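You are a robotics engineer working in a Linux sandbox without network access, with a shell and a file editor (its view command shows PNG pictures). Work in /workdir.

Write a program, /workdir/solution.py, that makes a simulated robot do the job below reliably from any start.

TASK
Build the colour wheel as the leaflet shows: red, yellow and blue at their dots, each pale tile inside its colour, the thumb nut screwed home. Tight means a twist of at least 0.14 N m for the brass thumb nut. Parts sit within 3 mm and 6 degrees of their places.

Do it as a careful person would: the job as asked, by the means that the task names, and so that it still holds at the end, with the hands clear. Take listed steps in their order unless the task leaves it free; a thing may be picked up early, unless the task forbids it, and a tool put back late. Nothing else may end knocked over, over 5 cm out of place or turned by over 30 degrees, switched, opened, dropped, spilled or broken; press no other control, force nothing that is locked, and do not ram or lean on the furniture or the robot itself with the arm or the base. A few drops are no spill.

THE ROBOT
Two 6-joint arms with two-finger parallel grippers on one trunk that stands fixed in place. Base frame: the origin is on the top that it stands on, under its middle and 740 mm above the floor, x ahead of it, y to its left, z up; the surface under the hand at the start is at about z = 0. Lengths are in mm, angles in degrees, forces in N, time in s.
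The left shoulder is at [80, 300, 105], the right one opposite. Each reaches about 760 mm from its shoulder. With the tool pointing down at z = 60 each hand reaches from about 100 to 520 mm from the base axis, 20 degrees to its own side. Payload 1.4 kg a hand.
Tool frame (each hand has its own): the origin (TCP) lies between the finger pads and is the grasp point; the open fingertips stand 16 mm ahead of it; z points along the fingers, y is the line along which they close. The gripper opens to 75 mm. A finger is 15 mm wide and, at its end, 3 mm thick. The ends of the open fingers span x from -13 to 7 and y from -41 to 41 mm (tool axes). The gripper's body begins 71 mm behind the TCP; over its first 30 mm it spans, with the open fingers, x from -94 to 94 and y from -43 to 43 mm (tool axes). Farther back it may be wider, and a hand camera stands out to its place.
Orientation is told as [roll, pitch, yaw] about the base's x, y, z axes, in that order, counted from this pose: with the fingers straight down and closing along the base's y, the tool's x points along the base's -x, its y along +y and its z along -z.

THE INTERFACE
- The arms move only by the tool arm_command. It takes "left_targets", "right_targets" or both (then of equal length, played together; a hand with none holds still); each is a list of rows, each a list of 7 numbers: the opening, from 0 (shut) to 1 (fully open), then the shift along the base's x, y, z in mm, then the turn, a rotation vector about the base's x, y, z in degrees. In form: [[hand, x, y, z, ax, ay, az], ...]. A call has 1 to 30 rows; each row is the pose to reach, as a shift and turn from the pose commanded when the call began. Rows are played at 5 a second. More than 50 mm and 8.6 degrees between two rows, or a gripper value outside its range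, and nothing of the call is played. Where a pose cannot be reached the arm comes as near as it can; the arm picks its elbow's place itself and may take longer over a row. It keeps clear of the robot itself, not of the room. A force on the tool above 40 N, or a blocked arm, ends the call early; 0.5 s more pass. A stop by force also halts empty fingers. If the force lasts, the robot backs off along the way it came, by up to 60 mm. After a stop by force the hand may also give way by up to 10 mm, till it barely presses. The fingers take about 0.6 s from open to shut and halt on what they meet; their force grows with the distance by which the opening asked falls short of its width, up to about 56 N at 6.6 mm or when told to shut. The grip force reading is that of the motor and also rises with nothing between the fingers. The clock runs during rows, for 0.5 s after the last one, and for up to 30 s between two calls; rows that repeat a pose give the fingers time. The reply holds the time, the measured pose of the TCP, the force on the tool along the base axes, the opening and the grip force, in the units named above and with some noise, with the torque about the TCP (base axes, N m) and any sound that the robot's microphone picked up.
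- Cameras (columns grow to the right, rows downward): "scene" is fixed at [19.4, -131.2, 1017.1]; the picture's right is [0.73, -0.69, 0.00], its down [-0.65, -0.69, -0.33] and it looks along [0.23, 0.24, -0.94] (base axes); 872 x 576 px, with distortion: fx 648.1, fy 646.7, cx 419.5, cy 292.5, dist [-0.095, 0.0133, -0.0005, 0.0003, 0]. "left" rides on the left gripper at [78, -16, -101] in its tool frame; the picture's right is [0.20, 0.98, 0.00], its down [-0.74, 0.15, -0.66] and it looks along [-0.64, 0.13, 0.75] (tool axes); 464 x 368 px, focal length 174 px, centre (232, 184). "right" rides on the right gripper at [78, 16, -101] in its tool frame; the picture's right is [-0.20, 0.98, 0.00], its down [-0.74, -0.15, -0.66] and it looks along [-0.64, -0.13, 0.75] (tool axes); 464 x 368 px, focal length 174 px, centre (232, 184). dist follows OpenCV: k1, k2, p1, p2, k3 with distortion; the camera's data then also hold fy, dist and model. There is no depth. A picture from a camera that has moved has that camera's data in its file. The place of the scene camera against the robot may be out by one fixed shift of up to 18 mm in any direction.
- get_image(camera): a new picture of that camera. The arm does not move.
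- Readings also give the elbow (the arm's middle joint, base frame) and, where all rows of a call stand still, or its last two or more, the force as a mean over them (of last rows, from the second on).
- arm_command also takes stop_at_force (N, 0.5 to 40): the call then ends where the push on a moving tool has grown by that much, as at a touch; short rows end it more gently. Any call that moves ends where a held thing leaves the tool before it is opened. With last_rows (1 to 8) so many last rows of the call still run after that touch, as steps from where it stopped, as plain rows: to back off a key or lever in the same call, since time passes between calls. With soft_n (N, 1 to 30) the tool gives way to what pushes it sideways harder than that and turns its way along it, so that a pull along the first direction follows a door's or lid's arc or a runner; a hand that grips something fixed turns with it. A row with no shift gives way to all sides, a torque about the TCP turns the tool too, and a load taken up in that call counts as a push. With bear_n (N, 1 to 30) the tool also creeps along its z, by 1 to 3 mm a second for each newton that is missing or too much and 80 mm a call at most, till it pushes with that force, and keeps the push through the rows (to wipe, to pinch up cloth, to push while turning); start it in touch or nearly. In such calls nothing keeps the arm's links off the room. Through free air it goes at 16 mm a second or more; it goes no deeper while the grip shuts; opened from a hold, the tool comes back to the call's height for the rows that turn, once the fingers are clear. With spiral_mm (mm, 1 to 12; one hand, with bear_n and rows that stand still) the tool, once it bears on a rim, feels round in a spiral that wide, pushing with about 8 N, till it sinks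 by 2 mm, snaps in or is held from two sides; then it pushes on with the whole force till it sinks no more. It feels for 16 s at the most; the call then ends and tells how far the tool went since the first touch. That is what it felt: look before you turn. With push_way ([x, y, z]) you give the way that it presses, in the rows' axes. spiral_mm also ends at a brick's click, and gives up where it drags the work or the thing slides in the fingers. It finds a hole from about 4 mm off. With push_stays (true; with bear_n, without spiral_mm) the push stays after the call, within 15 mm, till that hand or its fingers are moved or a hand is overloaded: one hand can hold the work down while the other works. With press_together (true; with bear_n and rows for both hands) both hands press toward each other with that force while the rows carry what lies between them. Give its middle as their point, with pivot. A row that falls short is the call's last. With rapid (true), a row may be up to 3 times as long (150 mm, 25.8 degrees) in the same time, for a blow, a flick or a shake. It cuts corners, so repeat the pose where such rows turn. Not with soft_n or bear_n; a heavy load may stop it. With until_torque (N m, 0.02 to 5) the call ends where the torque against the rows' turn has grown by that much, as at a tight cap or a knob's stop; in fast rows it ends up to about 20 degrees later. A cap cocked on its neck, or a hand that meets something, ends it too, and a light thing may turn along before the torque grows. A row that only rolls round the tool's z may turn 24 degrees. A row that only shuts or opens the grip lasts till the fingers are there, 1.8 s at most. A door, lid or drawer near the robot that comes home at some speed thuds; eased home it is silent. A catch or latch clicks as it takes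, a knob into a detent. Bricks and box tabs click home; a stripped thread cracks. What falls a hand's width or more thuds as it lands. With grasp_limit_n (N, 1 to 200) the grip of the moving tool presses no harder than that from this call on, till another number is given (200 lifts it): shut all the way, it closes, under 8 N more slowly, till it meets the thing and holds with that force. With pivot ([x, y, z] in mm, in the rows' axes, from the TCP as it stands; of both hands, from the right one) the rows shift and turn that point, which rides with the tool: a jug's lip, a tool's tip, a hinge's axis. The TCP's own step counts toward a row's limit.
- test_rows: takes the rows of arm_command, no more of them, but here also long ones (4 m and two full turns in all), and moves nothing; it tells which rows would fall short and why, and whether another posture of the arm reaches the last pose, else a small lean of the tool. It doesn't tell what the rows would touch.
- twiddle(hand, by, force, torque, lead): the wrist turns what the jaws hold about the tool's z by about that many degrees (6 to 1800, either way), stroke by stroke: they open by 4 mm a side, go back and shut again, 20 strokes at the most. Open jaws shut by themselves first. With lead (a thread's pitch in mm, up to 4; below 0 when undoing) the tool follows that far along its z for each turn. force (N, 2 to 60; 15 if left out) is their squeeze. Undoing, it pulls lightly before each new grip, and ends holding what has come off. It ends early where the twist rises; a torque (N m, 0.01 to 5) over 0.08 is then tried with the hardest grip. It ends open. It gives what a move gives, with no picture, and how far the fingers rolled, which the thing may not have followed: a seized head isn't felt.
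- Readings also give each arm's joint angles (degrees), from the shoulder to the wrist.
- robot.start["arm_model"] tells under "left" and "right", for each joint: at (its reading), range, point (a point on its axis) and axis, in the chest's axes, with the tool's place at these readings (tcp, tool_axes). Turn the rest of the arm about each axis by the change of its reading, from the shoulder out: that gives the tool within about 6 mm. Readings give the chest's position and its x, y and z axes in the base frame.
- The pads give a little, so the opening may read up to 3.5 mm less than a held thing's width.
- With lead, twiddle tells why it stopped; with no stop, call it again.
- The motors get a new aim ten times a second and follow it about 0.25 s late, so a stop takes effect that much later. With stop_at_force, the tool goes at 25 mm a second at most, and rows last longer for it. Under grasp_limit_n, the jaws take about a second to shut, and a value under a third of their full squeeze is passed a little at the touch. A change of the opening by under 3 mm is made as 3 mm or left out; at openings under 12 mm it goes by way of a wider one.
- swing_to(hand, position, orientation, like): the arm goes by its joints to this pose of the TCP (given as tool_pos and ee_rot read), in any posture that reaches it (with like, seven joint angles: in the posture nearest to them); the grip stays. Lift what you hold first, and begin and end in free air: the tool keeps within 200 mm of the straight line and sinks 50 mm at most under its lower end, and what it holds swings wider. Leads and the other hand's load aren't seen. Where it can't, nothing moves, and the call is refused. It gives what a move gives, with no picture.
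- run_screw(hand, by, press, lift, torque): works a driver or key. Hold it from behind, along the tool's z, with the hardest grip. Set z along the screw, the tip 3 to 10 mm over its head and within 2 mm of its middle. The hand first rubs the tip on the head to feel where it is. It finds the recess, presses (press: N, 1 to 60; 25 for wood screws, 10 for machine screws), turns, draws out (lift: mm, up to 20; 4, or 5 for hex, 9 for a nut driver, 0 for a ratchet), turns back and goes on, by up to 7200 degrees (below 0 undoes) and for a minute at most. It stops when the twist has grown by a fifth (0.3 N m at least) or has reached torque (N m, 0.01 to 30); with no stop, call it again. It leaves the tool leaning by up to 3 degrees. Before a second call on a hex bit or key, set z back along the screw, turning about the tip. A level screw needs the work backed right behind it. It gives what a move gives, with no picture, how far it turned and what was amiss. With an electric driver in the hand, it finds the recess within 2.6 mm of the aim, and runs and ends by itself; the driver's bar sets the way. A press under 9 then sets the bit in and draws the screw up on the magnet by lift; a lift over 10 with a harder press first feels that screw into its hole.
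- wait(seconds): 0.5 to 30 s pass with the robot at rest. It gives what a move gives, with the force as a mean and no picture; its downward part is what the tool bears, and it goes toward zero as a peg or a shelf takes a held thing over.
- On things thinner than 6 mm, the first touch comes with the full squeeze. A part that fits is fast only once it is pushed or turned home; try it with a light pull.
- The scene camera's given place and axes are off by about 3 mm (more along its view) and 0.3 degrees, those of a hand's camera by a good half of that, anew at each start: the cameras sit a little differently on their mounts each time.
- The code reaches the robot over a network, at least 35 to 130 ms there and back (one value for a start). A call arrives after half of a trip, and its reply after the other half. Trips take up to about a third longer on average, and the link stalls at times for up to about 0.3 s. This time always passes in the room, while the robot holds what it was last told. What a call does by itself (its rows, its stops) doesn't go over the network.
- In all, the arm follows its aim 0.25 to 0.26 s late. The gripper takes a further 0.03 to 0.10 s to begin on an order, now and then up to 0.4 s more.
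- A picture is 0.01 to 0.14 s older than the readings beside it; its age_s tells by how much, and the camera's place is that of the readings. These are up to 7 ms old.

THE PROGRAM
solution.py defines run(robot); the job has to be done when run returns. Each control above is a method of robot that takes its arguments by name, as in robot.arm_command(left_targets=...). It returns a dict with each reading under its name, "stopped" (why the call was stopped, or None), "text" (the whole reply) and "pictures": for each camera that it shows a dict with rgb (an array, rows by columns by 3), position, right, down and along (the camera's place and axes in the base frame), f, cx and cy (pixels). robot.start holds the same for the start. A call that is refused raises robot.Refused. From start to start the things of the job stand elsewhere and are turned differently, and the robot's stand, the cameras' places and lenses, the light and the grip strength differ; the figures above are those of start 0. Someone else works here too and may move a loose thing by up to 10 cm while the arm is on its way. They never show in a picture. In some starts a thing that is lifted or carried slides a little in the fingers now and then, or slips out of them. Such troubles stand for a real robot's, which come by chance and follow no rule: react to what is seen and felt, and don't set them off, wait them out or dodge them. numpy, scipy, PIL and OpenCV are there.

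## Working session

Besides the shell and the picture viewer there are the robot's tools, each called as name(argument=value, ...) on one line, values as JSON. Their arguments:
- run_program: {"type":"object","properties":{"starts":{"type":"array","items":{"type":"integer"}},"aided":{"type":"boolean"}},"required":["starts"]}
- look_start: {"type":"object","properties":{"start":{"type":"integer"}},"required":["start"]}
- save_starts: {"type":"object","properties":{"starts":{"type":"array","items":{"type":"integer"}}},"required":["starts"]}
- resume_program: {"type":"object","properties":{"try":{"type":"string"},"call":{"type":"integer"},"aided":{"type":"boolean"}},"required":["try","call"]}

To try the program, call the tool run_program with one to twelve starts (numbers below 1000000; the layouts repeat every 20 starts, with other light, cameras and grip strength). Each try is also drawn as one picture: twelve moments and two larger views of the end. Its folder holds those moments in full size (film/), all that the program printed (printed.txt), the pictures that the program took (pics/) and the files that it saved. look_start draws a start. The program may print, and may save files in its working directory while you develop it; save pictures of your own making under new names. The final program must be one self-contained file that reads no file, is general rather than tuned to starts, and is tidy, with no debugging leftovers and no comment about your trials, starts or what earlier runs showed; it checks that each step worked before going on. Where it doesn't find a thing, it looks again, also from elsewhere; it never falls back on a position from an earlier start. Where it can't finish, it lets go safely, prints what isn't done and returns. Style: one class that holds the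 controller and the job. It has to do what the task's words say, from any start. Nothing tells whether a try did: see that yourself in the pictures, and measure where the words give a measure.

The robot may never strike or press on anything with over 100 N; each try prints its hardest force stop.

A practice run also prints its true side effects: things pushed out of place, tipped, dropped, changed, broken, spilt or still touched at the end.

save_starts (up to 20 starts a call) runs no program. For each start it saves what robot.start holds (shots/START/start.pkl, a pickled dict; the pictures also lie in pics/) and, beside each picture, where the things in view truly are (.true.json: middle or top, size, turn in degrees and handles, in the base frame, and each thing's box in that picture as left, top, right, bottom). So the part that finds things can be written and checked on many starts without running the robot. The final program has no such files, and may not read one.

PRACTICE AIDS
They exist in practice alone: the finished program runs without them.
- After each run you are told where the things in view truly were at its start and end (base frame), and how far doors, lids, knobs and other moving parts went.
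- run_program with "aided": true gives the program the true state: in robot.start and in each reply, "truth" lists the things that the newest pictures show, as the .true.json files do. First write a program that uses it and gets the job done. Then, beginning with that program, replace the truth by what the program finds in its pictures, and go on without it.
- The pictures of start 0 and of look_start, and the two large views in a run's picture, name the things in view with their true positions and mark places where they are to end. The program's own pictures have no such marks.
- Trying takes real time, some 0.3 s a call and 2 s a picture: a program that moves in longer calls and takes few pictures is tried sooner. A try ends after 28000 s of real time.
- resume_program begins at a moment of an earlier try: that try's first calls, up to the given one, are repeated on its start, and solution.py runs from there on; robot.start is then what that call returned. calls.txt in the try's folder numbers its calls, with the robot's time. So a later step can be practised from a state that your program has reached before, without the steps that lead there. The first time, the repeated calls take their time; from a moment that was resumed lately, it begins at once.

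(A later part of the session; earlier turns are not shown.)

run_program(starts=[70005,70101,70203,70312,70413,70515,70616,70718,70819,70900,71007,71110])

```text
start 70005: the program ran to its end; ended at 1038 s after 464 calls; force stops 0; side effects: none; picture: runs/048_start70005/film.png
truly, at the start (base frame, mm): colour wheel board middle [270.0, 17.0, 34.0], turned -91.0 degrees; large red tile middle [313.0, -234.0, 18.0], turned 78.0 degrees; large orange tile middle [404.0, 331.0, 18.0], turned -102.0 degrees; large yellow tile middle [223.0, 331.0, 18.0], turned 80.0 degrees; large green tile middle [194.0, -222.0, 18.0], turned -98.0 degrees; large blue tile middle [310.0, 327.0, 18.0], turned -76.0 degrees; large purple tile middle [392.0, -231.0, 18.0], turned 94.0 degrees; small pale red tile middle [216.0, 211.0, 18.0], turned -60.0 degrees; small pale orange tile middle [259.0, -320.0, 18.0], turned 3.0 degrees; small pale yellow tile middle [329.0, -320.0, 18.0], turned -172.0 degrees; small pale green tile middle [349.0, 214.0, 18.0], turned -110.0 degrees; small pale blue tile middle [189.0, -318.0, 18.0], turned -22.0 degrees; small pale purple tile middle [284.0, 210.0, 18.0], turned 70.0 degrees; wooden spacer middle [418.0, 210.0, 16.0], turned -90.0 degrees; black pointer middle [242.0, -376.0, 11.0], turned -92.0 degrees; brass thumb nut middle [390.0, -361.0, 11.0], turned 88.0 degrees
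truly, at the end (base frame, mm): colour wheel board middle [270.0, 17.0, 34.0], turned -90.0 degrees; large red tile middle [345.0, 17.0, 25.0], turned -90.0 degrees; large orange tile middle [306.0, -47.0, 25.0], turned -150.0 degrees; large yellow tile middle [232.0, -47.0, 25.0], turned 150.0 degrees; large green tile middle [195.0, 17.0, 25.0], turned 90.0 degrees; large blue tile middle [233.0, 82.0, 25.0], turned 29.0 degrees; large purple tile middle [308.0, 81.0, 25.0], turned -30.0 degrees; small pale red tile middle [306.0, 17.0, 25.0], turned -90.0 degrees; small pale orange tile middle [288.0, -15.0, 25.0], turned -151.0 degrees; small pale yellow tile middle [251.0, -15.0, 25.0], turned 150.0 degrees; small pale green tile middle [233.0, 18.0, 25.0], turned 90.0 degrees; small pale blue tile middle [252.0, 49.0, 25.0], turned 30.0 degrees; small pale purple tile middle [288.0, 49.0, 25.0], turned -31.0 degrees; wooden spacer middle [270.0, 17.0, 31.0], turned -121.0 degrees; black pointer middle [270.0, 17.0, 50.0], turned 29.0 degrees; brass thumb nut middle [270.0, 17.0, 65.0], turned -32.0 degrees
The colour wheel is built and its nut is tight.

start 70101: the program ran to its end; ended at 1051 s after 462 calls; force stops 0; side effects: none; picture: runs/048_start70101/film.png
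truly, at the start (base frame, mm): colour wheel board middle [339.0, -5.0, 34.0], turned -91.0 degrees; large red tile middle [333.0, -225.0, 18.0], turned -77.0 degrees; large orange tile middle [442.0, 314.0, 18.0], turned -111.0 degrees; large yellow tile middle [264.0, 343.0, 18.0], turned 71.0 degrees; large green tile middle [235.0, -233.0, 18.0], turned -91.0 degrees; large blue tile middle [349.0, 325.0, 18.0], turned -85.0 degrees; large purple tile middle [433.0, -216.0, 18.0], turned 101.0 degrees; small pale red tile middle [238.0, 226.0, 18.0], turned -69.0 degrees; small pale orange tile middle [312.0, -321.0, 18.0], turned 10.0 degrees; small pale yellow tile middle [382.0, -313.0, 18.0], turned -165.0 degrees; small pale green tile middle [370.0, 208.0, 18.0], turned -119.0 degrees; small pale blue tile middle [242.0, -328.0, 18.0], turned -15.0 degrees; small pale purple tile middle [305.0, 214.0, 18.0], turned 61.0 degrees; wooden spacer middle [437.0, 192.0, 16.0], turned -99.0 degrees; black pointer middle [303.0, -380.0, 11.0], turned -85.0 degrees; brass thumb nut middle [447.0, -346.0, 11.0], turned 95.0 degrees
truly, at the end (base frame, mm): colour wheel board middle [339.0, -5.0, 34.0], turned -91.0 degrees; large red tile middle [413.0, -7.0, 25.0], turned -91.0 degrees; large orange tile middle [375.0, -70.0, 25.0], turned -152.0 degrees; large yellow tile middle [300.0, -69.0, 25.0], turned 149.0 degrees; large green tile middle [264.0, -4.0, 25.0], turned 89.0 degrees; large blue tile middle [303.0, 60.0, 25.0], turned 29.0 degrees; large purple tile middle [378.0, 58.0, 25.0], turned -31.0 degrees; small pale red tile middle [376.0, -5.0, 25.0], turned -91.0 degrees; small pale orange tile middle [357.0, -37.0, 25.0], turned -151.0 degrees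; small pale yellow tile middle [320.0, -37.0, 25.0], turned 148.0 degrees; small pale green tile middle [302.0, -4.0, 25.0], turned 89.0 degrees; small pale blue tile middle [321.0, 27.0, 25.0], turned 28.0 degrees; small pale purple tile middle [358.0, 27.0, 25.0], turned -31.0 degrees; wooden spacer middle [339.0, -4.0, 31.0], turned -102.0 degrees; black pointer middle [339.0, -5.0, 50.0], turned -152.0 degrees; brass thumb nut middle [339.0, -5.0, 65.0], turned -53.0 degrees
The colour wheel is built and its nut is tight.

start 70203: the program ran to its end; ended at 1204 s after 542 calls; force stops 0; side effects: none; picture: runs/048_start70203/film.png
truly, at the start (base frame, mm): colour wheel board middle [335.0, -5.0, 34.0], turned -88.0 degrees; large red tile middle [329.0, -221.0, 18.0], turned -78.0 degrees; large orange tile middle [444.0, 326.0, 18.0], turned -103.0 degrees; large yellow tile middle [263.0, 330.0, 18.0], turned 79.0 degrees; large green tile middle [231.0, -226.0, 18.0], turned -92.0 degrees; large blue tile middle [350.0, 324.0, 18.0], turned -77.0 degrees; large purple tile middle [429.0, -215.0, 18.0], turned 100.0 degrees; small pale orange tile middle [305.0, -317.0, 18.0], turned 9.0 degrees; small pale yellow tile middle [375.0, -311.0, 18.0], turned -166.0 degrees; small pale green tile middle [387.0, 211.0, 18.0], turned -111.0 degrees; small pale blue tile middle [235.0, -322.0, 18.0], turned -16.0 degrees; small pale purple tile middle [322.0, 207.0, 18.0], turned 69.0 degrees; wooden spacer middle [456.0, 205.0, 16.0], turned -91.0 degrees; black pointer middle [294.0, -375.0, 11.0], turned -86.0 degrees; brass thumb nut middle [439.0, -345.0, 11.0], turned 94.0 degrees; tile tray middle [354.0, 277.0, 7.0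], turned -91.0 degrees
truly, at the end (base frame, mm): colour wheel board middle [335.0, -3.0, 34.0], turned -88.0 degrees; large red tile middle [410.0, -1.0, 25.0], turned -87.0 degrees; large orange tile middle [375.0, -66.0, 25.0], turned -148.0 degrees; large yellow tile middle [300.0, -69.0, 25.0], turned 152.0 degrees; large green tile middle [261.0, -7.0, 25.0], turned 92.0 degrees; large blue tile middle [296.0, 59.0, 25.0], turned 32.0 degrees; large purple tile middle [370.0, 62.0, 25.0], turned -28.0 degrees; small pale red tile middle [372.0, -2.0, 25.0], turned -88.0 degrees; small pale orange tile middle [355.0, -35.0, 25.0], turned -147.0 degrees; small pale yellow tile middle [318.0, -36.0, 25.0], turned 152.0 degrees; small pale green tile middle [298.0, -5.0, 25.0], turned 93.0 degrees; small pale blue tile middle [315.0, 28.0, 25.0], turned 32.0 degrees; small pale purple tile middle [353.0, 29.0, 25.0], turned -28.0 degrees; wooden spacer middle [335.0, -3.0, 31.0], turned -148.0 degrees; black pointer middle [335.0, -4.0, 50.0], turned -148.0 degrees; brass thumb nut middle [335.0, -3.0, 65.0], turned 161.0 degrees
The colour wheel is built and its nut is tight.

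start 70312: the program ran to its end; ended at 1248 s after 545 calls; force stops 0; side effects: none; picture: runs/048_start70312/film.png
truly, at the start (base frame, mm): colour wheel board middle [362.0, 59.0, 34.0], turned -84.0 degrees; large red tile middle [375.0, -194.0, 18.0], turned -5.0 degrees; large orange tile middle [447.0, 378.0, 18.0], turned -102.0 degrees; large yellow tile middle [267.0, 379.0, 18.0], turned 80.0 degrees; large green tile middle [265.0, -160.0, 18.0], turned -96.0 degrees; large blue tile middle [357.0, 387.0, 18.0], turned -118.0 degrees; large purple tile middle [464.0, -163.0, 18.0], turned 96.0 degrees; small pale red tile middle [260.0, 259.0, 18.0], turned -60.0 degrees; small pale orange tile middle [333.0, -256.0, 18.0], turned 5.0 degrees; small pale yellow tile middle [403.0, -254.0, 18.0], turned -170.0 degrees; small pale green tile middle [393.0, 262.0, 18.0], turned -110.0 degrees; small pale blue tile middle [263.0, -255.0, 18.0], turned -20.0 degrees; small pale purple tile middle [328.0, 257.0, 18.0], turned 70.0 degrees; wooden spacer middle [462.0, 257.0, 16.0], turned -90.0 degrees; black pointer middle [318.0, -313.0, 11.0], turned -90.0 degrees; brass thumb nut middle [465.0, -293.0, 11.0], turned 90.0 degrees
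truly, at the end (base frame, mm): colour wheel board middle [363.0, 58.0, 34.0], turned -84.0 degrees; large red tile middle [437.0, 67.0, 25.0], turned -84.0 degrees; large orange tile middle [407.0, -1.0, 25.0], turned -144.0 degrees; large yellow tile middle [333.0, -10.0, 25.0], turned 156.0 degrees; large green tile middle [289.0, 50.0, 25.0], turned 96.0 degrees; large blue tile middle [319.0, 119.0, 25.0], turned 36.0 degrees; large purple tile middle [393.0, 127.0, 25.0], turned -24.0 degrees; small pale red tile middle [400.0, 63.0, 25.0], turned -84.0 degrees; small pale orange tile middle [386.0, 29.0, 25.0], turned -144.0 degrees; small pale yellow tile middle [348.0, 25.0, 25.0], turned 156.0 degrees; small pale green tile middle [326.0, 55.0, 25.0], turned 96.0 degrees; small pale blue tile middle [341.0, 88.0, 25.0], turned 36.0 degrees; small pale purple tile middle [378.0, 92.0, 25.0], turned -24.0 degrees; wooden spacer middle [363.0, 59.0, 31.0], turned -114.0 degrees; black pointer middle [364.0, 58.0, 50.0], turned 36.0 degrees; brass thumb nut middle [363.0, 58.0, 65.0], turned -173.0 degrees
The colour wheel is built and its nut is tight.

start 70413: the program ran to its end; ended at 1071 s after 467 calls; force stops 0; side effects: none; picture: runs/048_start70413/film.png
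truly, at the start (base frame, mm): colour wheel board middle [343.0, -2.0, 34.0], turned -92.0 degrees; large red tile middle [353.0, -244.0, 18.0], turned -83.0 degrees; large orange tile middle [435.0, 335.0, 18.0], turned -98.0 degrees; large yellow tile middle [255.0, 324.0, 18.0], turned 84.0 degrees; large green tile middle [255.0, -242.0, 18.0], turned -97.0 degrees; large blue tile middle [358.0, 327.0, 18.0], turned -76.0 degrees; large purple tile middle [454.0, -247.0, 18.0], turned 95.0 degrees; small pale red tile middle [256.0, 204.0, 18.0], turned -56.0 degrees; small pale orange tile middle [323.0, -338.0, 18.0], turned 4.0 degrees; small pale yellow tile middle [392.0, -337.0, 18.0], turned -171.0 degrees; small pale green tile middle [388.0, 216.0, 18.0], turned -106.0 degrees; small pale blue tile middle [252.0, -337.0, 18.0], turned -21.0 degrees; small pale purple tile middle [323.0, 207.0, 18.0], turned 74.0 degrees; wooden spacer middle [457.0, 216.0, 16.0], turned -86.0 degrees; black pointer middle [307.0, -395.0, 11.0], turned -91.0 degrees; brass thumb nut middle [454.0, -377.0, 11.0], turned 89.0 degrees
truly, at the end (base frame, mm): colour wheel board middle [344.0, -2.0, 34.0], turned -92.0 degrees; large red tile middle [418.0, -5.0, 25.0], turned -92.0 degrees; large orange tile middle [379.0, -67.0, 25.0], turned -152.0 degrees; large yellow tile middle [304.0, -66.0, 25.0], turned 148.0 degrees; large green tile middle [269.0, 0.0, 25.0], turned 88.0 degrees; large blue tile middle [309.0, 64.0, 25.0], turned 28.0 degrees; large purple tile middle [384.0, 61.0, 25.0], turned -32.0 degrees; small pale red tile middle [380.0, -3.0, 25.0], turned -92.0 degrees; small pale orange tile middle [361.0, -34.0, 25.0], turned -152.0 degrees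; small pale yellow tile middle [324.0, -33.0, 25.0], turned 148.0 degrees; small pale green tile middle [307.0, 0.0, 25.0], turned 88.0 degrees; small pale blue tile middle [326.0, 31.0, 25.0], turned 28.0 degrees; small pale purple tile middle [363.0, 30.0, 25.0], turned -33.0 degrees; wooden spacer middle [343.0, -1.0, 31.0], turned -148.0 degrees; black pointer middle [344.0, -2.0, 50.0], turned -152.0 degrees; brass thumb nut middle [344.0, -2.0, 65.0], turned -33.0 degrees
The pale red tile needs another try.
The colour wheel is built and its nut is tight.

start 70515: the program ran to its end; ended at 1394 s after 621 calls; force stops 0; side effects: none; picture: runs/048_start70515/film.png
truly, at the start (base frame, mm): colour wheel board middle [374.0, 45.0, 34.0], turned 179.0 degrees; large red tile middle [349.0, -184.0, 18.0], turned -79.0 degrees; large orange tile middle [425.0, 371.0, 18.0], turned -101.0 degrees; large yellow tile middle [245.0, 370.0, 18.0], turned 81.0 degrees; large green tile middle [251.0, -189.0, 18.0], turned -93.0 degrees; large blue tile middle [331.0, 367.0, 18.0], turned -75.0 degrees; large purple tile middle [449.0, -179.0, 18.0], turned 99.0 degrees; small pale red tile middle [239.0, 250.0, 18.0], turned -59.0 degrees; small pale orange tile middle [325.0, -280.0, 18.0], turned 8.0 degrees; small pale yellow tile middle [394.0, -274.0, 18.0], turned -167.0 degrees; small pale green tile middle [372.0, 254.0, 18.0], turned -109.0 degrees; small pale blue tile middle [254.0, -284.0, 18.0], turned -17.0 degrees; small pale purple tile middle [307.0, 249.0, 18.0], turned 71.0 degrees; wooden spacer middle [441.0, 251.0, 16.0], turned -89.0 degrees; black pointer middle [313.0, -338.0, 11.0], turned -87.0 degrees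; brass thumb nut middle [459.0, -309.0, 11.0], turned 93.0 degrees
truly, at the end (base frame, mm): colour wheel board middle [375.0, 43.0, 34.0], turned 180.0 degrees; large red tile middle [375.0, -31.0, 25.0], turned 180.0 degrees; large orange tile middle [311.0, 6.0, 25.0], turned 120.0 degrees; large yellow tile middle [310.0, 80.0, 25.0], turned 60.0 degrees; large green tile middle [375.0, 118.0, 25.0], turned 0.0 degrees; large blue tile middle [439.0, 81.0, 25.0], turned -60.0 degrees; large purple tile middle [439.0, 6.0, 25.0], turned -120.0 degrees; small pale red tile middle [376.0, 6.0, 25.0], turned 180.0 degrees; small pale orange tile middle [342.0, 24.0, 25.0], turned 120.0 degrees; small pale yellow tile middle [342.0, 61.0, 25.0], turned 60.0 degrees; small pale green tile middle [375.0, 80.0, 25.0], turned 0.0 degrees; small pale blue tile middle [407.0, 61.0, 25.0], turned -61.0 degrees; small pale purple tile middle [407.0, 25.0, 25.0], turned -120.0 degrees; wooden spacer middle [375.0, 43.0, 31.0], turned 60.0 degrees; black pointer middle [375.0, 43.0, 50.0], turned -60.0 degrees; brass thumb nut middle [375.0, 43.0, 65.0], turned 94.0 degrees
The pale blue tile needs another try.
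The pale blue tile needs another try.
The pale blue tile needs another try.
The pale blue tile needs another try.
The pointer needs another try.
The thumb nut needs another try.
The thumb nut needs another try.
The colour wheel is built and its nut is tight.

start 70616: the program ran to its end; ended at 1197 s after 506 calls; force stops 0; side effects: none; picture: runs/048_start70616/film.png
truly, at the start (base frame, mm): colour wheel board middle [298.0, 50.0, 34.0], turned -176.0 degrees; large red tile middle [353.0, -179.0, 18.0], turned -117.0 degrees; large orange tile middle [435.0, 385.0, 18.0], turned -104.0 degrees; large yellow tile middle [255.0, 390.0, 18.0], turned 78.0 degrees; large green tile middle [244.0, -173.0, 18.0], turned -98.0 degrees; large blue tile middle [341.0, 384.0, 18.0], turned -78.0 degrees; large purple tile middle [443.0, -182.0, 18.0], turned 94.0 degrees; small pale red tile middle [245.0, 271.0, 18.0], turned -62.0 degrees; small pale orange tile middle [309.0, -271.0, 18.0], turned 3.0 degrees; small pale yellow tile middle [379.0, -271.0, 18.0], turned -172.0 degrees; small pale green tile middle [378.0, 270.0, 18.0], turned -112.0 degrees; small pale blue tile middle [239.0, -269.0, 18.0], turned -22.0 degrees; small pale purple tile middle [313.0, 267.0, 18.0], turned 68.0 degrees; wooden spacer middle [447.0, 264.0, 16.0], turned -92.0 degrees; black pointer middle [292.0, -327.0, 11.0], turned -92.0 degrees; brass thumb nut middle [440.0, -312.0, 11.0], turned 88.0 degrees
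truly, at the end (base frame, mm): colour wheel board middle [299.0, 50.0, 34.0], turned -177.0 degrees; large red tile middle [303.0, -24.0, 25.0], turned -176.0 degrees; large orange tile middle [236.0, 9.0, 25.0], turned 123.0 degrees; large yellow tile middle [232.0, 84.0, 25.0], turned 63.0 degrees; large green tile middle [294.0, 124.0, 25.0], turned 3.0 degrees; large blue tile middle [361.0, 92.0, 25.0], turned -57.0 degrees; large purple tile middle [365.0, 17.0, 25.0], turned -117.0 degrees; small pale red tile middle [301.0, 13.0, 25.0], turned -176.0 degrees; small pale orange tile middle [268.0, 30.0, 25.0], turned 124.0 degrees; small pale yellow tile middle [265.0, 66.0, 25.0], turned 63.0 degrees; small pale green tile middle [296.0, 87.0, 25.0], turned 3.0 degrees; small pale blue tile middle [330.0, 71.0, 25.0], turned -56.0 degrees; small pale purple tile middle [332.0, 34.0, 25.0], turned -116.0 degrees; wooden spacer middle [298.0, 50.0, 31.0], turned -149.0 degrees; black pointer middle [299.0, 50.0, 50.0], turned -57.0 degrees; brass thumb nut middle [299.0, 50.0, 65.0], turned -28.0 degrees
The pale blue tile needs another try.
The colour wheel is built and its nut is tight.

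start 70718: the program ran to its end; ended at 1097 s after 474 calls; force stops 0; side effects: none; picture: runs/048_start70718/film.png
truly, at the start (base frame, mm): colour wheel board middle [309.0, 3.0, 34.0], turned 87.0 degrees; large red tile middle [345.0, -245.0, 18.0], turned -76.0 degrees; large orange tile middle [426.0, 326.0, 18.0], turned -101.0 degrees; large yellow tile middle [246.0, 323.0, 18.0], turned 81.0 degrees; large green tile middle [247.0, -253.0, 18.0], turned -90.0 degrees; large blue tile middle [332.0, 321.0, 18.0], turned -75.0 degrees; large purple tile middle [445.0, -236.0, 18.0], turned 102.0 degrees; small pale red tile middle [241.0, 203.0, 18.0], turned -59.0 degrees; small pale orange tile middle [325.0, -342.0, 18.0], turned 11.0 degrees; small pale yellow tile middle [394.0, -333.0, 18.0], turned -164.0 degrees; small pale green tile middle [374.0, 209.0, 18.0], turned -109.0 degrees; small pale blue tile middle [255.0, -348.0, 18.0], turned -14.0 degrees; small pale purple tile middle [309.0, 203.0, 18.0], turned 71.0 degrees; wooden spacer middle [443.0, 206.0, 16.0], turned -89.0 degrees; black pointer middle [315.0, -400.0, 11.0], turned -84.0 degrees; brass thumb nut middle [460.0, -366.0, 11.0], turned 96.0 degrees
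truly, at the end (base frame, mm): colour wheel board middle [309.0, 3.0, 34.0], turned 88.0 degrees; large red tile middle [234.0, 6.0, 25.0], turned 87.0 degrees; large orange tile middle [275.0, 69.0, 25.0], turned 27.0 degrees; large yellow tile middle [349.0, 66.0, 25.0], turned -32.0 degrees; large green tile middle [384.0, 0.0, 25.0], turned -92.0 degrees; large blue tile middle [344.0, -63.0, 25.0], turned -152.0 degrees; large purple tile middle [269.0, -60.0, 25.0], turned 147.0 degrees; small pale red tile middle [272.0, 4.0, 25.0], turned 87.0 degrees; small pale orange tile middle [292.0, 36.0, 25.0], turned 27.0 degrees; small pale yellow tile middle [329.0, 34.0, 25.0], turned -33.0 degrees; small pale green tile middle [346.0, 2.0, 25.0], turned -93.0 degrees; small pale blue tile middle [326.0, -30.0, 25.0], turned -152.0 degrees; small pale purple tile middle [290.0, -29.0, 25.0], turned 148.0 degrees; wooden spacer middle [309.0, 3.0, 31.0], turned 57.0 degrees; black pointer middle [309.0, 3.0, 50.0], turned 27.0 degrees; brass thumb nut middle [309.0, 3.0, 65.0], turned -28.0 degrees
The colour wheel is built and its nut is tight.

start 70819: the program ran to its end; ended at 1033 s after 457 calls; force stops 0; side effects: none; picture: runs/048_start70819/film.png
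truly, at the start (base frame, mm): colour wheel board middle [305.0, 2.0, 34.0], turned -82.0 degrees; large red tile middle [365.0, -220.0, 18.0], turned -82.0 degrees; large orange tile middle [439.0, 328.0, 18.0], turned -103.0 degrees; large yellow tile middle [258.0, 332.0, 18.0], turned 79.0 degrees; large green tile middle [267.0, -220.0, 18.0], turned -96.0 degrees; large blue tile middle [345.0, 326.0, 18.0], turned -77.0 degrees; large purple tile middle [465.0, -222.0, 18.0], turned 96.0 degrees; small pale red tile middle [249.0, 212.0, 18.0], turned -61.0 degrees; small pale orange tile middle [335.0, -315.0, 18.0], turned 5.0 degrees; small pale yellow tile middle [405.0, -313.0, 18.0], turned -170.0 degrees; small pale green tile middle [382.0, 212.0, 18.0], turned -111.0 degrees; small pale blue tile middle [265.0, -315.0, 18.0], turned -20.0 degrees; small pale purple tile middle [316.0, 209.0, 18.0], turned 69.0 degrees; wooden spacer middle [450.0, 207.0, 16.0], turned -91.0 degrees; black pointer middle [320.0, -372.0, 11.0], turned -90.0 degrees; brass thumb nut middle [467.0, -352.0, 11.0], turned 90.0 degrees
truly, at the end (base frame, mm): colour wheel board middle [305.0, 2.0, 34.0], turned -82.0 degrees; large red tile middle [379.0, 12.0, 25.0], turned -82.0 degrees; large orange tile middle [351.0, -56.0, 25.0], turned -142.0 degrees; large yellow tile middle [277.0, -68.0, 25.0], turned 158.0 degrees; large green tile middle [231.0, -9.0, 25.0], turned 98.0 degrees; large blue tile middle [259.0, 60.0, 25.0], turned 38.0 degrees; large purple tile middle [333.0, 71.0, 25.0], turned -22.0 degrees; small pale red tile middle [342.0, 7.0, 25.0], turned -82.0 degrees; small pale orange tile middle [327.0, -28.0, 25.0], turned -142.0 degrees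; small pale yellow tile middle [290.0, -33.0, 25.0], turned 158.0 degrees; small pale green tile middle [268.0, -3.0, 25.0], turned 98.0 degrees; small pale blue tile middle [282.0, 30.0, 25.0], turned 38.0 degrees; small pale purple tile middle [318.0, 36.0, 25.0], turned -22.0 degrees; wooden spacer middle [305.0, 2.0, 31.0], turned -143.0 degrees; black pointer middle [305.0, 1.0, 50.0], turned -142.0 degrees; brass thumb nut middle [305.0, 2.0, 65.0], turned 128.0 degrees
The colour wheel is built and its nut is tight.

start 70900: the program ran to its end; ended at 1461 s after 651 calls; force stops 0; side effects: none; picture: runs/048_start70900/film.png
truly, at the start (base frame, mm): colour wheel board middle [374.0, 117.0, 34.0], turned -89.0 degrees; large red tile middle [356.0, -140.0, 18.0], turned -86.0 degrees; large orange tile middle [454.0, 431.0, 18.0], turned -102.0 degrees; large yellow tile middle [273.0, 431.0, 18.0], turned 80.0 degrees; large blue tile middle [360.0, 427.0, 18.0], turned -76.0 degrees; large purple tile middle [456.0, -149.0, 18.0], turned 92.0 degrees; small pale red tile middle [266.0, 311.0, 18.0], turned -60.0 degrees; small pale orange tile middle [319.0, -233.0, 18.0], turned 1.0 degrees; small pale yellow tile middle [389.0, -236.0, 18.0], turned -174.0 degrees; small pale green tile middle [399.0, 314.0, 18.0], turned -110.0 degrees; small pale blue tile middle [249.0, -227.0, 18.0], turned -24.0 degrees; small pale purple tile middle [334.0, 310.0, 18.0], turned 70.0 degrees; wooden spacer middle [468.0, 310.0, 16.0], turned -90.0 degrees; black pointer middle [300.0, -288.0, 11.0], turned -94.0 degrees; brass thumb nut middle [448.0, -279.0, 11.0], turned 86.0 degrees; tile tray middle [365.0, 380.0, 7.0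], turned -90.0 degrees
truly, at the end (base frame, mm): colour wheel board middle [375.0, 117.0, 34.0], turned -89.0 degrees; large red tile middle [449.0, 118.0, 25.0], turned -89.0 degrees; large orange tile middle [413.0, 53.0, 25.0], turned -149.0 degrees; large yellow tile middle [338.0, 51.0, 25.0], turned 151.0 degrees; large green tile middle [300.0, 116.0, 25.0], turned 91.0 degrees; large blue tile middle [337.0, 181.0, 25.0], turned 31.0 degrees; large purple tile middle [411.0, 182.0, 25.0], turned -29.0 degrees; small pale red tile middle [412.0, 118.0, 25.0], turned -90.0 degrees; small pale orange tile middle [393.0, 85.0, 25.0], turned -148.0 degrees; small pale yellow tile middle [356.0, 84.0, 25.0], turned 150.0 degrees; small pale green tile middle [338.0, 117.0, 25.0], turned 91.0 degrees; small pale blue tile middle [355.0, 149.0, 25.0], turned 31.0 degrees; small pale purple tile middle [392.0, 149.0, 25.0], turned -30.0 degrees; wooden spacer middle [374.0, 117.0, 31.0], turned -120.0 degrees; black pointer middle [375.0, 117.0, 50.0], turned 31.0 degrees; brass thumb nut middle [375.0, 117.0, 65.0], turned 177.0 degrees
The pale yellow tile needs another try.
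The colour wheel is built and its nut is tight.

start 71007: the program ran to its end; ended at 1217 s after 524 calls; force stops 0; side effects: none; picture: runs/048_start71007/film.png
truly, at the start (base frame, mm): colour wheel board middle [331.0, -102.0, 34.0], turned -97.0 degrees; large red tile middle [353.0, -332.0, 18.0], turned -84.0 degrees; large orange tile middle [446.0, 226.0, 18.0], turned -104.0 degrees; large yellow tile middle [266.0, 234.0, 18.0], turned 78.0 degrees; large green tile middle [255.0, -328.0, 18.0], turned -98.0 degrees; large blue tile middle [354.0, 214.0, 18.0], turned -129.0 degrees; large purple tile middle [454.0, -337.0, 18.0], turned 94.0 degrees; small pale orange tile middle [320.0, -426.0, 18.0], turned 3.0 degrees; small pale yellow tile middle [390.0, -426.0, 18.0], turned -172.0 degrees; small pale green tile middle [387.0, 112.0, 18.0], turned -112.0 degrees; small pale blue tile middle [250.0, -423.0, 18.0], turned -22.0 degrees; wooden spacer middle [455.0, 105.0, 16.0], turned -92.0 degrees; black pointer middle [303.0, -482.0, 11.0], turned -92.0 degrees; brass thumb nut middle [450.0, -467.0, 11.0], turned 88.0 degrees; tile and pointer tray middle [351.0, -392.0, 7.0], turned -92.0 degrees; tile tray middle [355.0, 179.0, 7.0], turned -92.0 degrees
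truly, at the end (base frame, mm): colour wheel board middle [332.0, -101.0, 34.0], turned -97.0 degrees; large red tile middle [406.0, -111.0, 25.0], turned -97.0 degrees; large orange tile middle [360.0, -170.0, 25.0], turned -157.0 degrees; large yellow tile middle [287.0, -160.0, 25.0], turned 143.0 degrees; large green tile middle [258.0, -91.0, 25.0], turned 82.0 degrees; large blue tile middle [304.0, -31.0, 25.0], turned 22.0 degrees; large purple tile middle [378.0, -42.0, 25.0], turned -38.0 degrees; small pale red tile middle [369.0, -106.0, 25.0], turned -98.0 degrees; small pale orange tile middle [346.0, -135.0, 25.0], turned -158.0 degrees; small pale yellow tile middle [310.0, -130.0, 25.0], turned 143.0 degrees; small pale green tile middle [296.0, -96.0, 25.0], turned 83.0 degrees; small pale blue tile middle [318.0, -67.0, 25.0], turned 22.0 degrees; small pale purple tile middle [355.0, -72.0, 25.0], turned -38.0 degrees; wooden spacer middle [332.0, -101.0, 31.0], turned -7.0 degrees; black pointer middle [332.0, -101.0, 50.0], turned -158.0 degrees; brass thumb nut middle [332.0, -101.0, 65.0], turned 141.0 degrees
The colour wheel is built and its nut is tight.

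start 71110: the program ran to its end; ended at 1169 s after 496 calls; force stops 0; side effects: none; picture: runs/048_start71110/film.png
truly, at the start (base frame, mm): colour wheel board middle [313.0, 4.0, 34.0], turned -86.0 degrees; large red tile middle [352.0, -242.0, 18.0], turned -87.0 degrees; large orange tile middle [454.0, 331.0, 18.0], turned -102.0 degrees; large yellow tile middle [273.0, 331.0, 18.0], turned 80.0 degrees; large green tile middle [254.0, -233.0, 18.0], turned -101.0 degrees; large blue tile middle [360.0, 327.0, 18.0], turned -76.0 degrees; large purple tile middle [452.0, -252.0, 18.0], turned 91.0 degrees; small pale red tile middle [266.0, 211.0, 18.0], turned -60.0 degrees; small pale orange tile middle [315.0, -334.0, 18.0], turned 0.0 degrees; small pale yellow tile middle [384.0, -338.0, 18.0], turned -175.0 degrees; small pale green tile middle [399.0, 214.0, 18.0], turned -110.0 degrees; small pale blue tile middle [245.0, -328.0, 18.0], turned -25.0 degrees; small pale purple tile middle [334.0, 210.0, 18.0], turned 70.0 degrees; wooden spacer middle [468.0, 210.0, 16.0], turned -90.0 degrees; black pointer middle [295.0, -390.0, 11.0], turned -95.0 degrees; brass thumb nut middle [443.0, -382.0, 11.0], turned 85.0 degrees
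truly, at the end (base frame, mm): colour wheel board middle [313.0, 5.0, 34.0], turned -86.0 degrees; large red tile middle [387.0, 9.0, 25.0], turned -86.0 degrees; large orange tile middle [353.0, -58.0, 25.0], turned -146.0 degrees; large yellow tile middle [280.0, -62.0, 25.0], turned 154.0 degrees; large green tile middle [238.0, -1.0, 25.0], turned 93.0 degrees; large blue tile middle [271.0, 66.0, 25.0], turned 34.0 degrees; large purple tile middle [346.0, 72.0, 25.0], turned -27.0 degrees; small pale red tile middle [349.0, 7.0, 25.0], turned -86.0 degrees; small pale orange tile middle [333.0, -27.0, 25.0], turned -146.0 degrees; small pale yellow tile middle [296.0, -28.0, 25.0], turned 153.0 degrees; small pale green tile middle [275.0, 2.0, 25.0], turned 94.0 degrees; small pale blue tile middle [292.0, 35.0, 25.0], turned 33.0 degrees; small pale purple tile middle [329.0, 37.0, 25.0], turned -26.0 degrees; wooden spacer middle [312.0, 5.0, 31.0], turned -146.0 degrees; black pointer middle [313.0, 4.0, 50.0], turned 34.0 degrees; tile and pointer tray middle [348.0, -302.0, 7.0], turned -95.0 degrees
The colour wheel is built and its nut is tight.
```

```bash
cd /workdir; cmp solution.py tmp/final_048.py && echo same; ls runs/048_start71110 runs/048_start71110/film; ls runs/048_start71110/pics | sort -n | tail -6; ls runs/048_start71110/pics/*.png | wc -l; cat tmp/ms.py; tail -12 runs/048_start71110/calls.txt | cut -c1-200; cat runs/048_start71110/printed.txt
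```

```text
same
runs/048_start71110:
calls.txt
film
film.png
pics
printed.txt
solution.py

runs/048_start71110/film:
00_0s.png
01_41s.png
02_84s.png
03_124s.png
04_185s.png
05_267s.png
06_377s.png
07_533s.png
08_733s.png
09_863s.png
10_1009s.png
11_1169s.png
525_right.json
525_right.png
533_right.json
533_right.png
551_right.json
551_right.png
141
import sys,glob,cv2,numpy as np
run=sys.argv[1]; a,b=int(sys.argv[2]),int(sys.argv[3])
F=sorted(glob.glob(f'runs/{run}/pics/*_[lr]*.png'),key=lambda f:int(f.split('/')[-1].split('_')[0]))[2:]
T=[l.split() for l in open(f'runs/{run}/calls.txt') if 'get_image' in l]
ims=[]
for f,t in list(zip(F,T))[a:b]:
    im=cv2.imread(f); cv2.putText(im,f"c{t[0]} {t[1]}s {f.split('/')[-1][:-4]}",(4,360),0,.55,(0,255,255),1); ims.append(im)
ims+=[ims[0]*0]*(-len(ims)%3)
cv2.imwrite('tmp/a.png',np.vstack([np.hstack(ims[k:k+3]) for k in range(0,len(ims),3)]))
485 1152.2 s arm_command
486 1153.4 s arm_command
487 1154.6 s arm_command
488 1155.8 s arm_command
489 1156.9 s arm_command
490 1158.1 s arm_command
491 1159.3 s arm_command
492 1161.1 s arm_command
493 1162.7 s arm_command
494 1164.0 s arm_command
495 1164.1 s get_image
496 1169.0 s arm_command
The colour wheel is built and its nut is tight.
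```

View /workdir/runs/048_start71110/film.png

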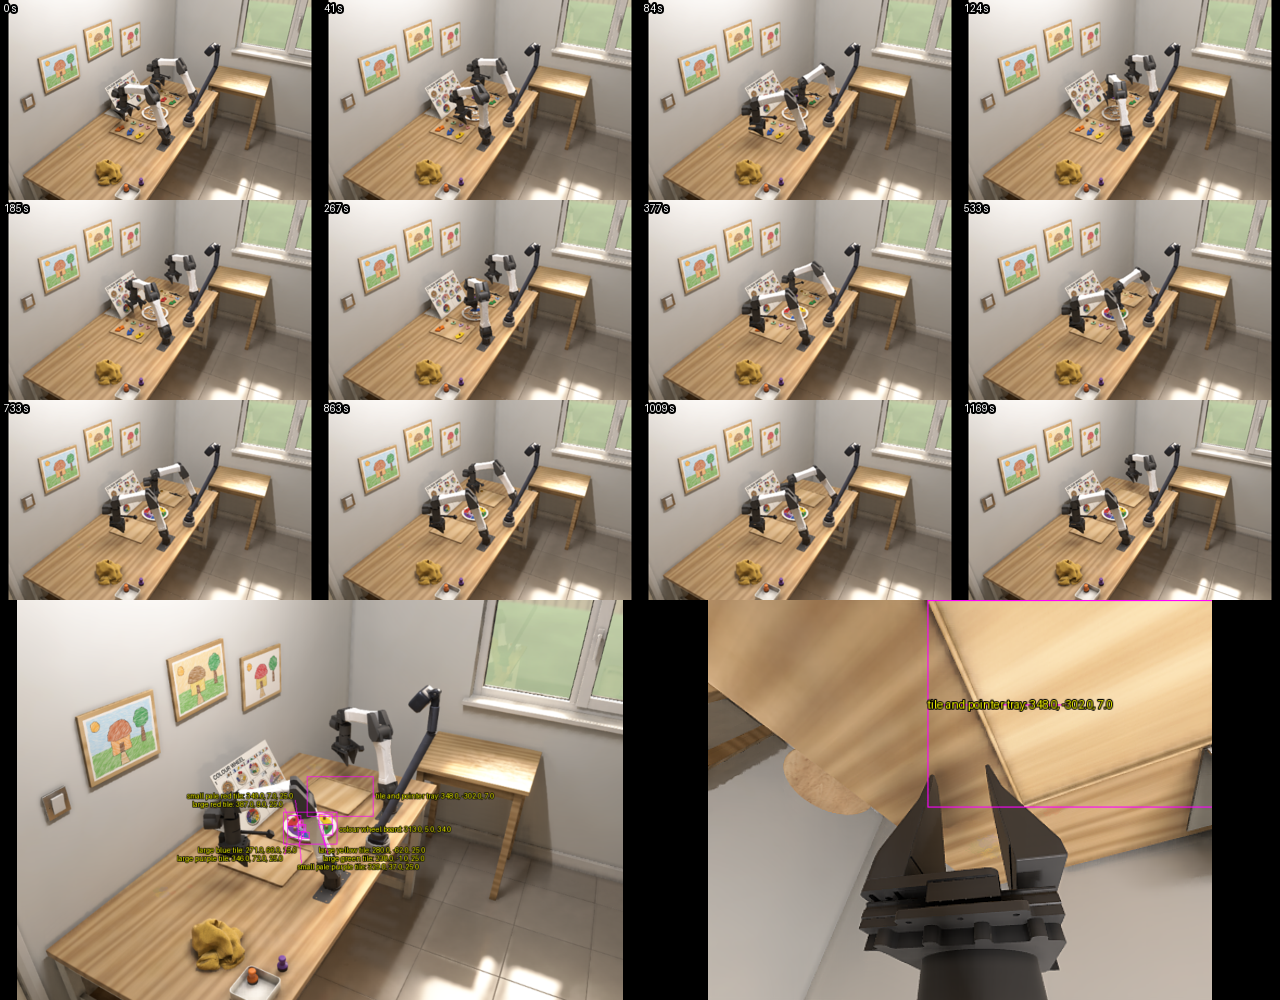

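View /workdir/runs/048_start70515/film.png

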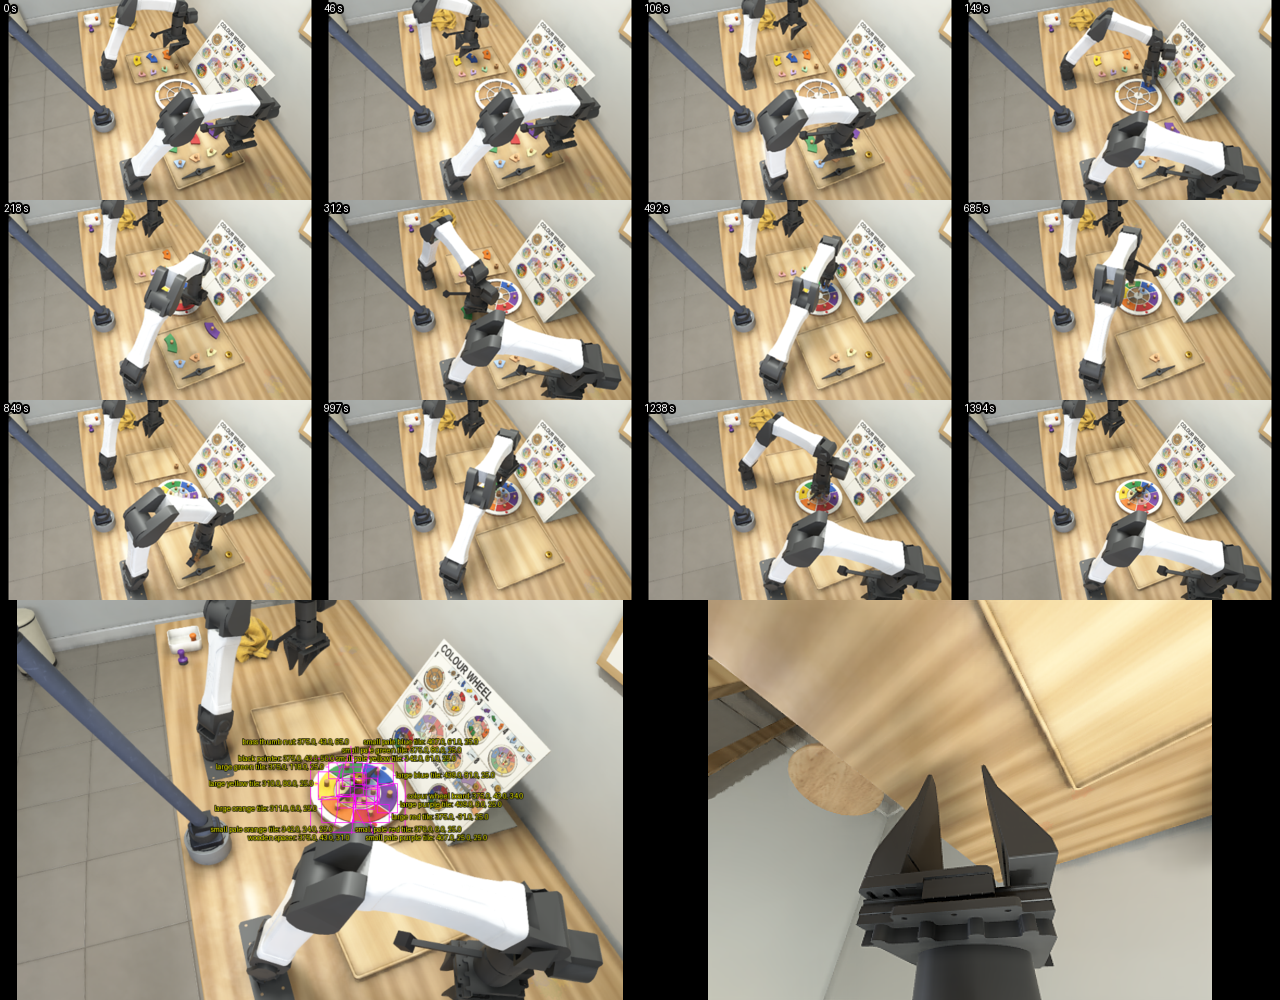

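```bash
cd /workdir && python3 - <<'E'
import cv2,numpy as np,glob
def last(run,k): 
    F=sorted(glob.glob(f'runs/{run}/pics/*_[lr]*.png'),key=lambda f:int(f.split('/')[-1].split('_')[0]))
    return [cv2.imread(f) for f in F[-k:]]
ims=[]
for s in (70005,70101,70203,70312,70413,70515,70616,70718,70819,70900,71007,71110):
    im=last(f'048_start{s}',1)[0][20:250,110:360]; im=cv2.resize(im,None,fx=1.5,fy=1.5,interpolation=cv2.INTER_CUBIC)
    cv2.putText(im,str(s),(5,20),0,.7,(0,0,255),2); ims.append(im)
cv2.imwrite('tmp/b.png',np.vstack([np.hstack(ims[k:k+4]) for k in range(0,12,4)]))
E
grep get_image runs/048_start70515/calls.txt | awk '{printf "%d:%s ", NR-1, $2}'; echo; python3 tmp/ms.py 048_start70515 58 76; cp tmp/a.png tmp/c.png
```

```text
0:3.3 1:8.1 2:12.4 3:16.6 4:20.8 5:29.6 6:34.5 7:40.5 8:46.5 9:52.9 10:62.0 11:67.8 12:72.0 13:76.2 14:80.5 15:89.5 16:94.2 17:100.5 18:106.2 19:112.0 20:121.5 21:125.0 22:131.9 23:136.1 24:141.5 25:151.0 26:156.2 27:160.0 28:167.2 29:171.3 30:176.7 31:186.0 32:195.7 33:199.2 34:206.8 35:212.3 36:218.0 37:227.5 38:233.5 39:237.0 40:244.2 41:249.7 42:255.0 43:257.9 44:267.9 45:275.4 46:279.1 47:286.3 48:305.6 49:309.3 50:316.2 51:322.1 52:327.6 53:337.0 54:342.4 55:346.1 56:353.1 57:361.2 58:366.4 59:375.6 60:389.1 61:392.8 62:400.1 63:404.8 64:410.1 65:413.0 66:424.0 67:448.9 68:452.7 69:460.0 70:464.8 71:470.0 72:472.9 73:484.0 74:507.1 75:510.8 76:518.2 77:522.9 78:528.1 79:539.2 80:563.1 81:566.8 82:574.5 83:579.2 84:584.5 85:587.3 86:598.7 87:624.9 88:628.7 89:636.0 90:640.5 91:645.7 92:655.0 93:661.3 94:664.9 95:672.4 96:684.9 97:690.3 98:699.8 99:713.1 100:716.8 101:724.1 102:731.8 103:737.2 104:740.0 105:749.3 106:758.5 107:762.0 108:769.1 109:779.6 110:785.2 111:788.1 112:797.3 113:803.5 114:807.0 115:813.9 116:819.9 117:825.5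 118:834.8 119:845.6 120:849.3 121:856.7 122:863.0 123:868.5 124:877.9 125:893.9 126:897.6 127:907.5 128:915.2 129:918.5 130:934.5 131:942.8 132:946.5 133:956.6 134:961.4 135:964.6 136:978.6 137:982.5 138:992.4 139:997.1 140:1000.4 141:1016.0 142:1021.8 143:1025.3 144:1028.1 145:1037.9 146:1046.0 147:1049.3 148:1074.7 149:1084.2 150:1093.0 151:1102.0 152:1105.9 153:1115.8 154:1120.0 155:1123.2 156:1144.9 157:1150.3 158:1170.3 159:1190.5 160:1210.6 161:1230.6 162:1250.6 163:1270.6 164:1290.6 165:1310.5 166:1330.6 167:1350.7 168:1370.7 169:1389.3 
```

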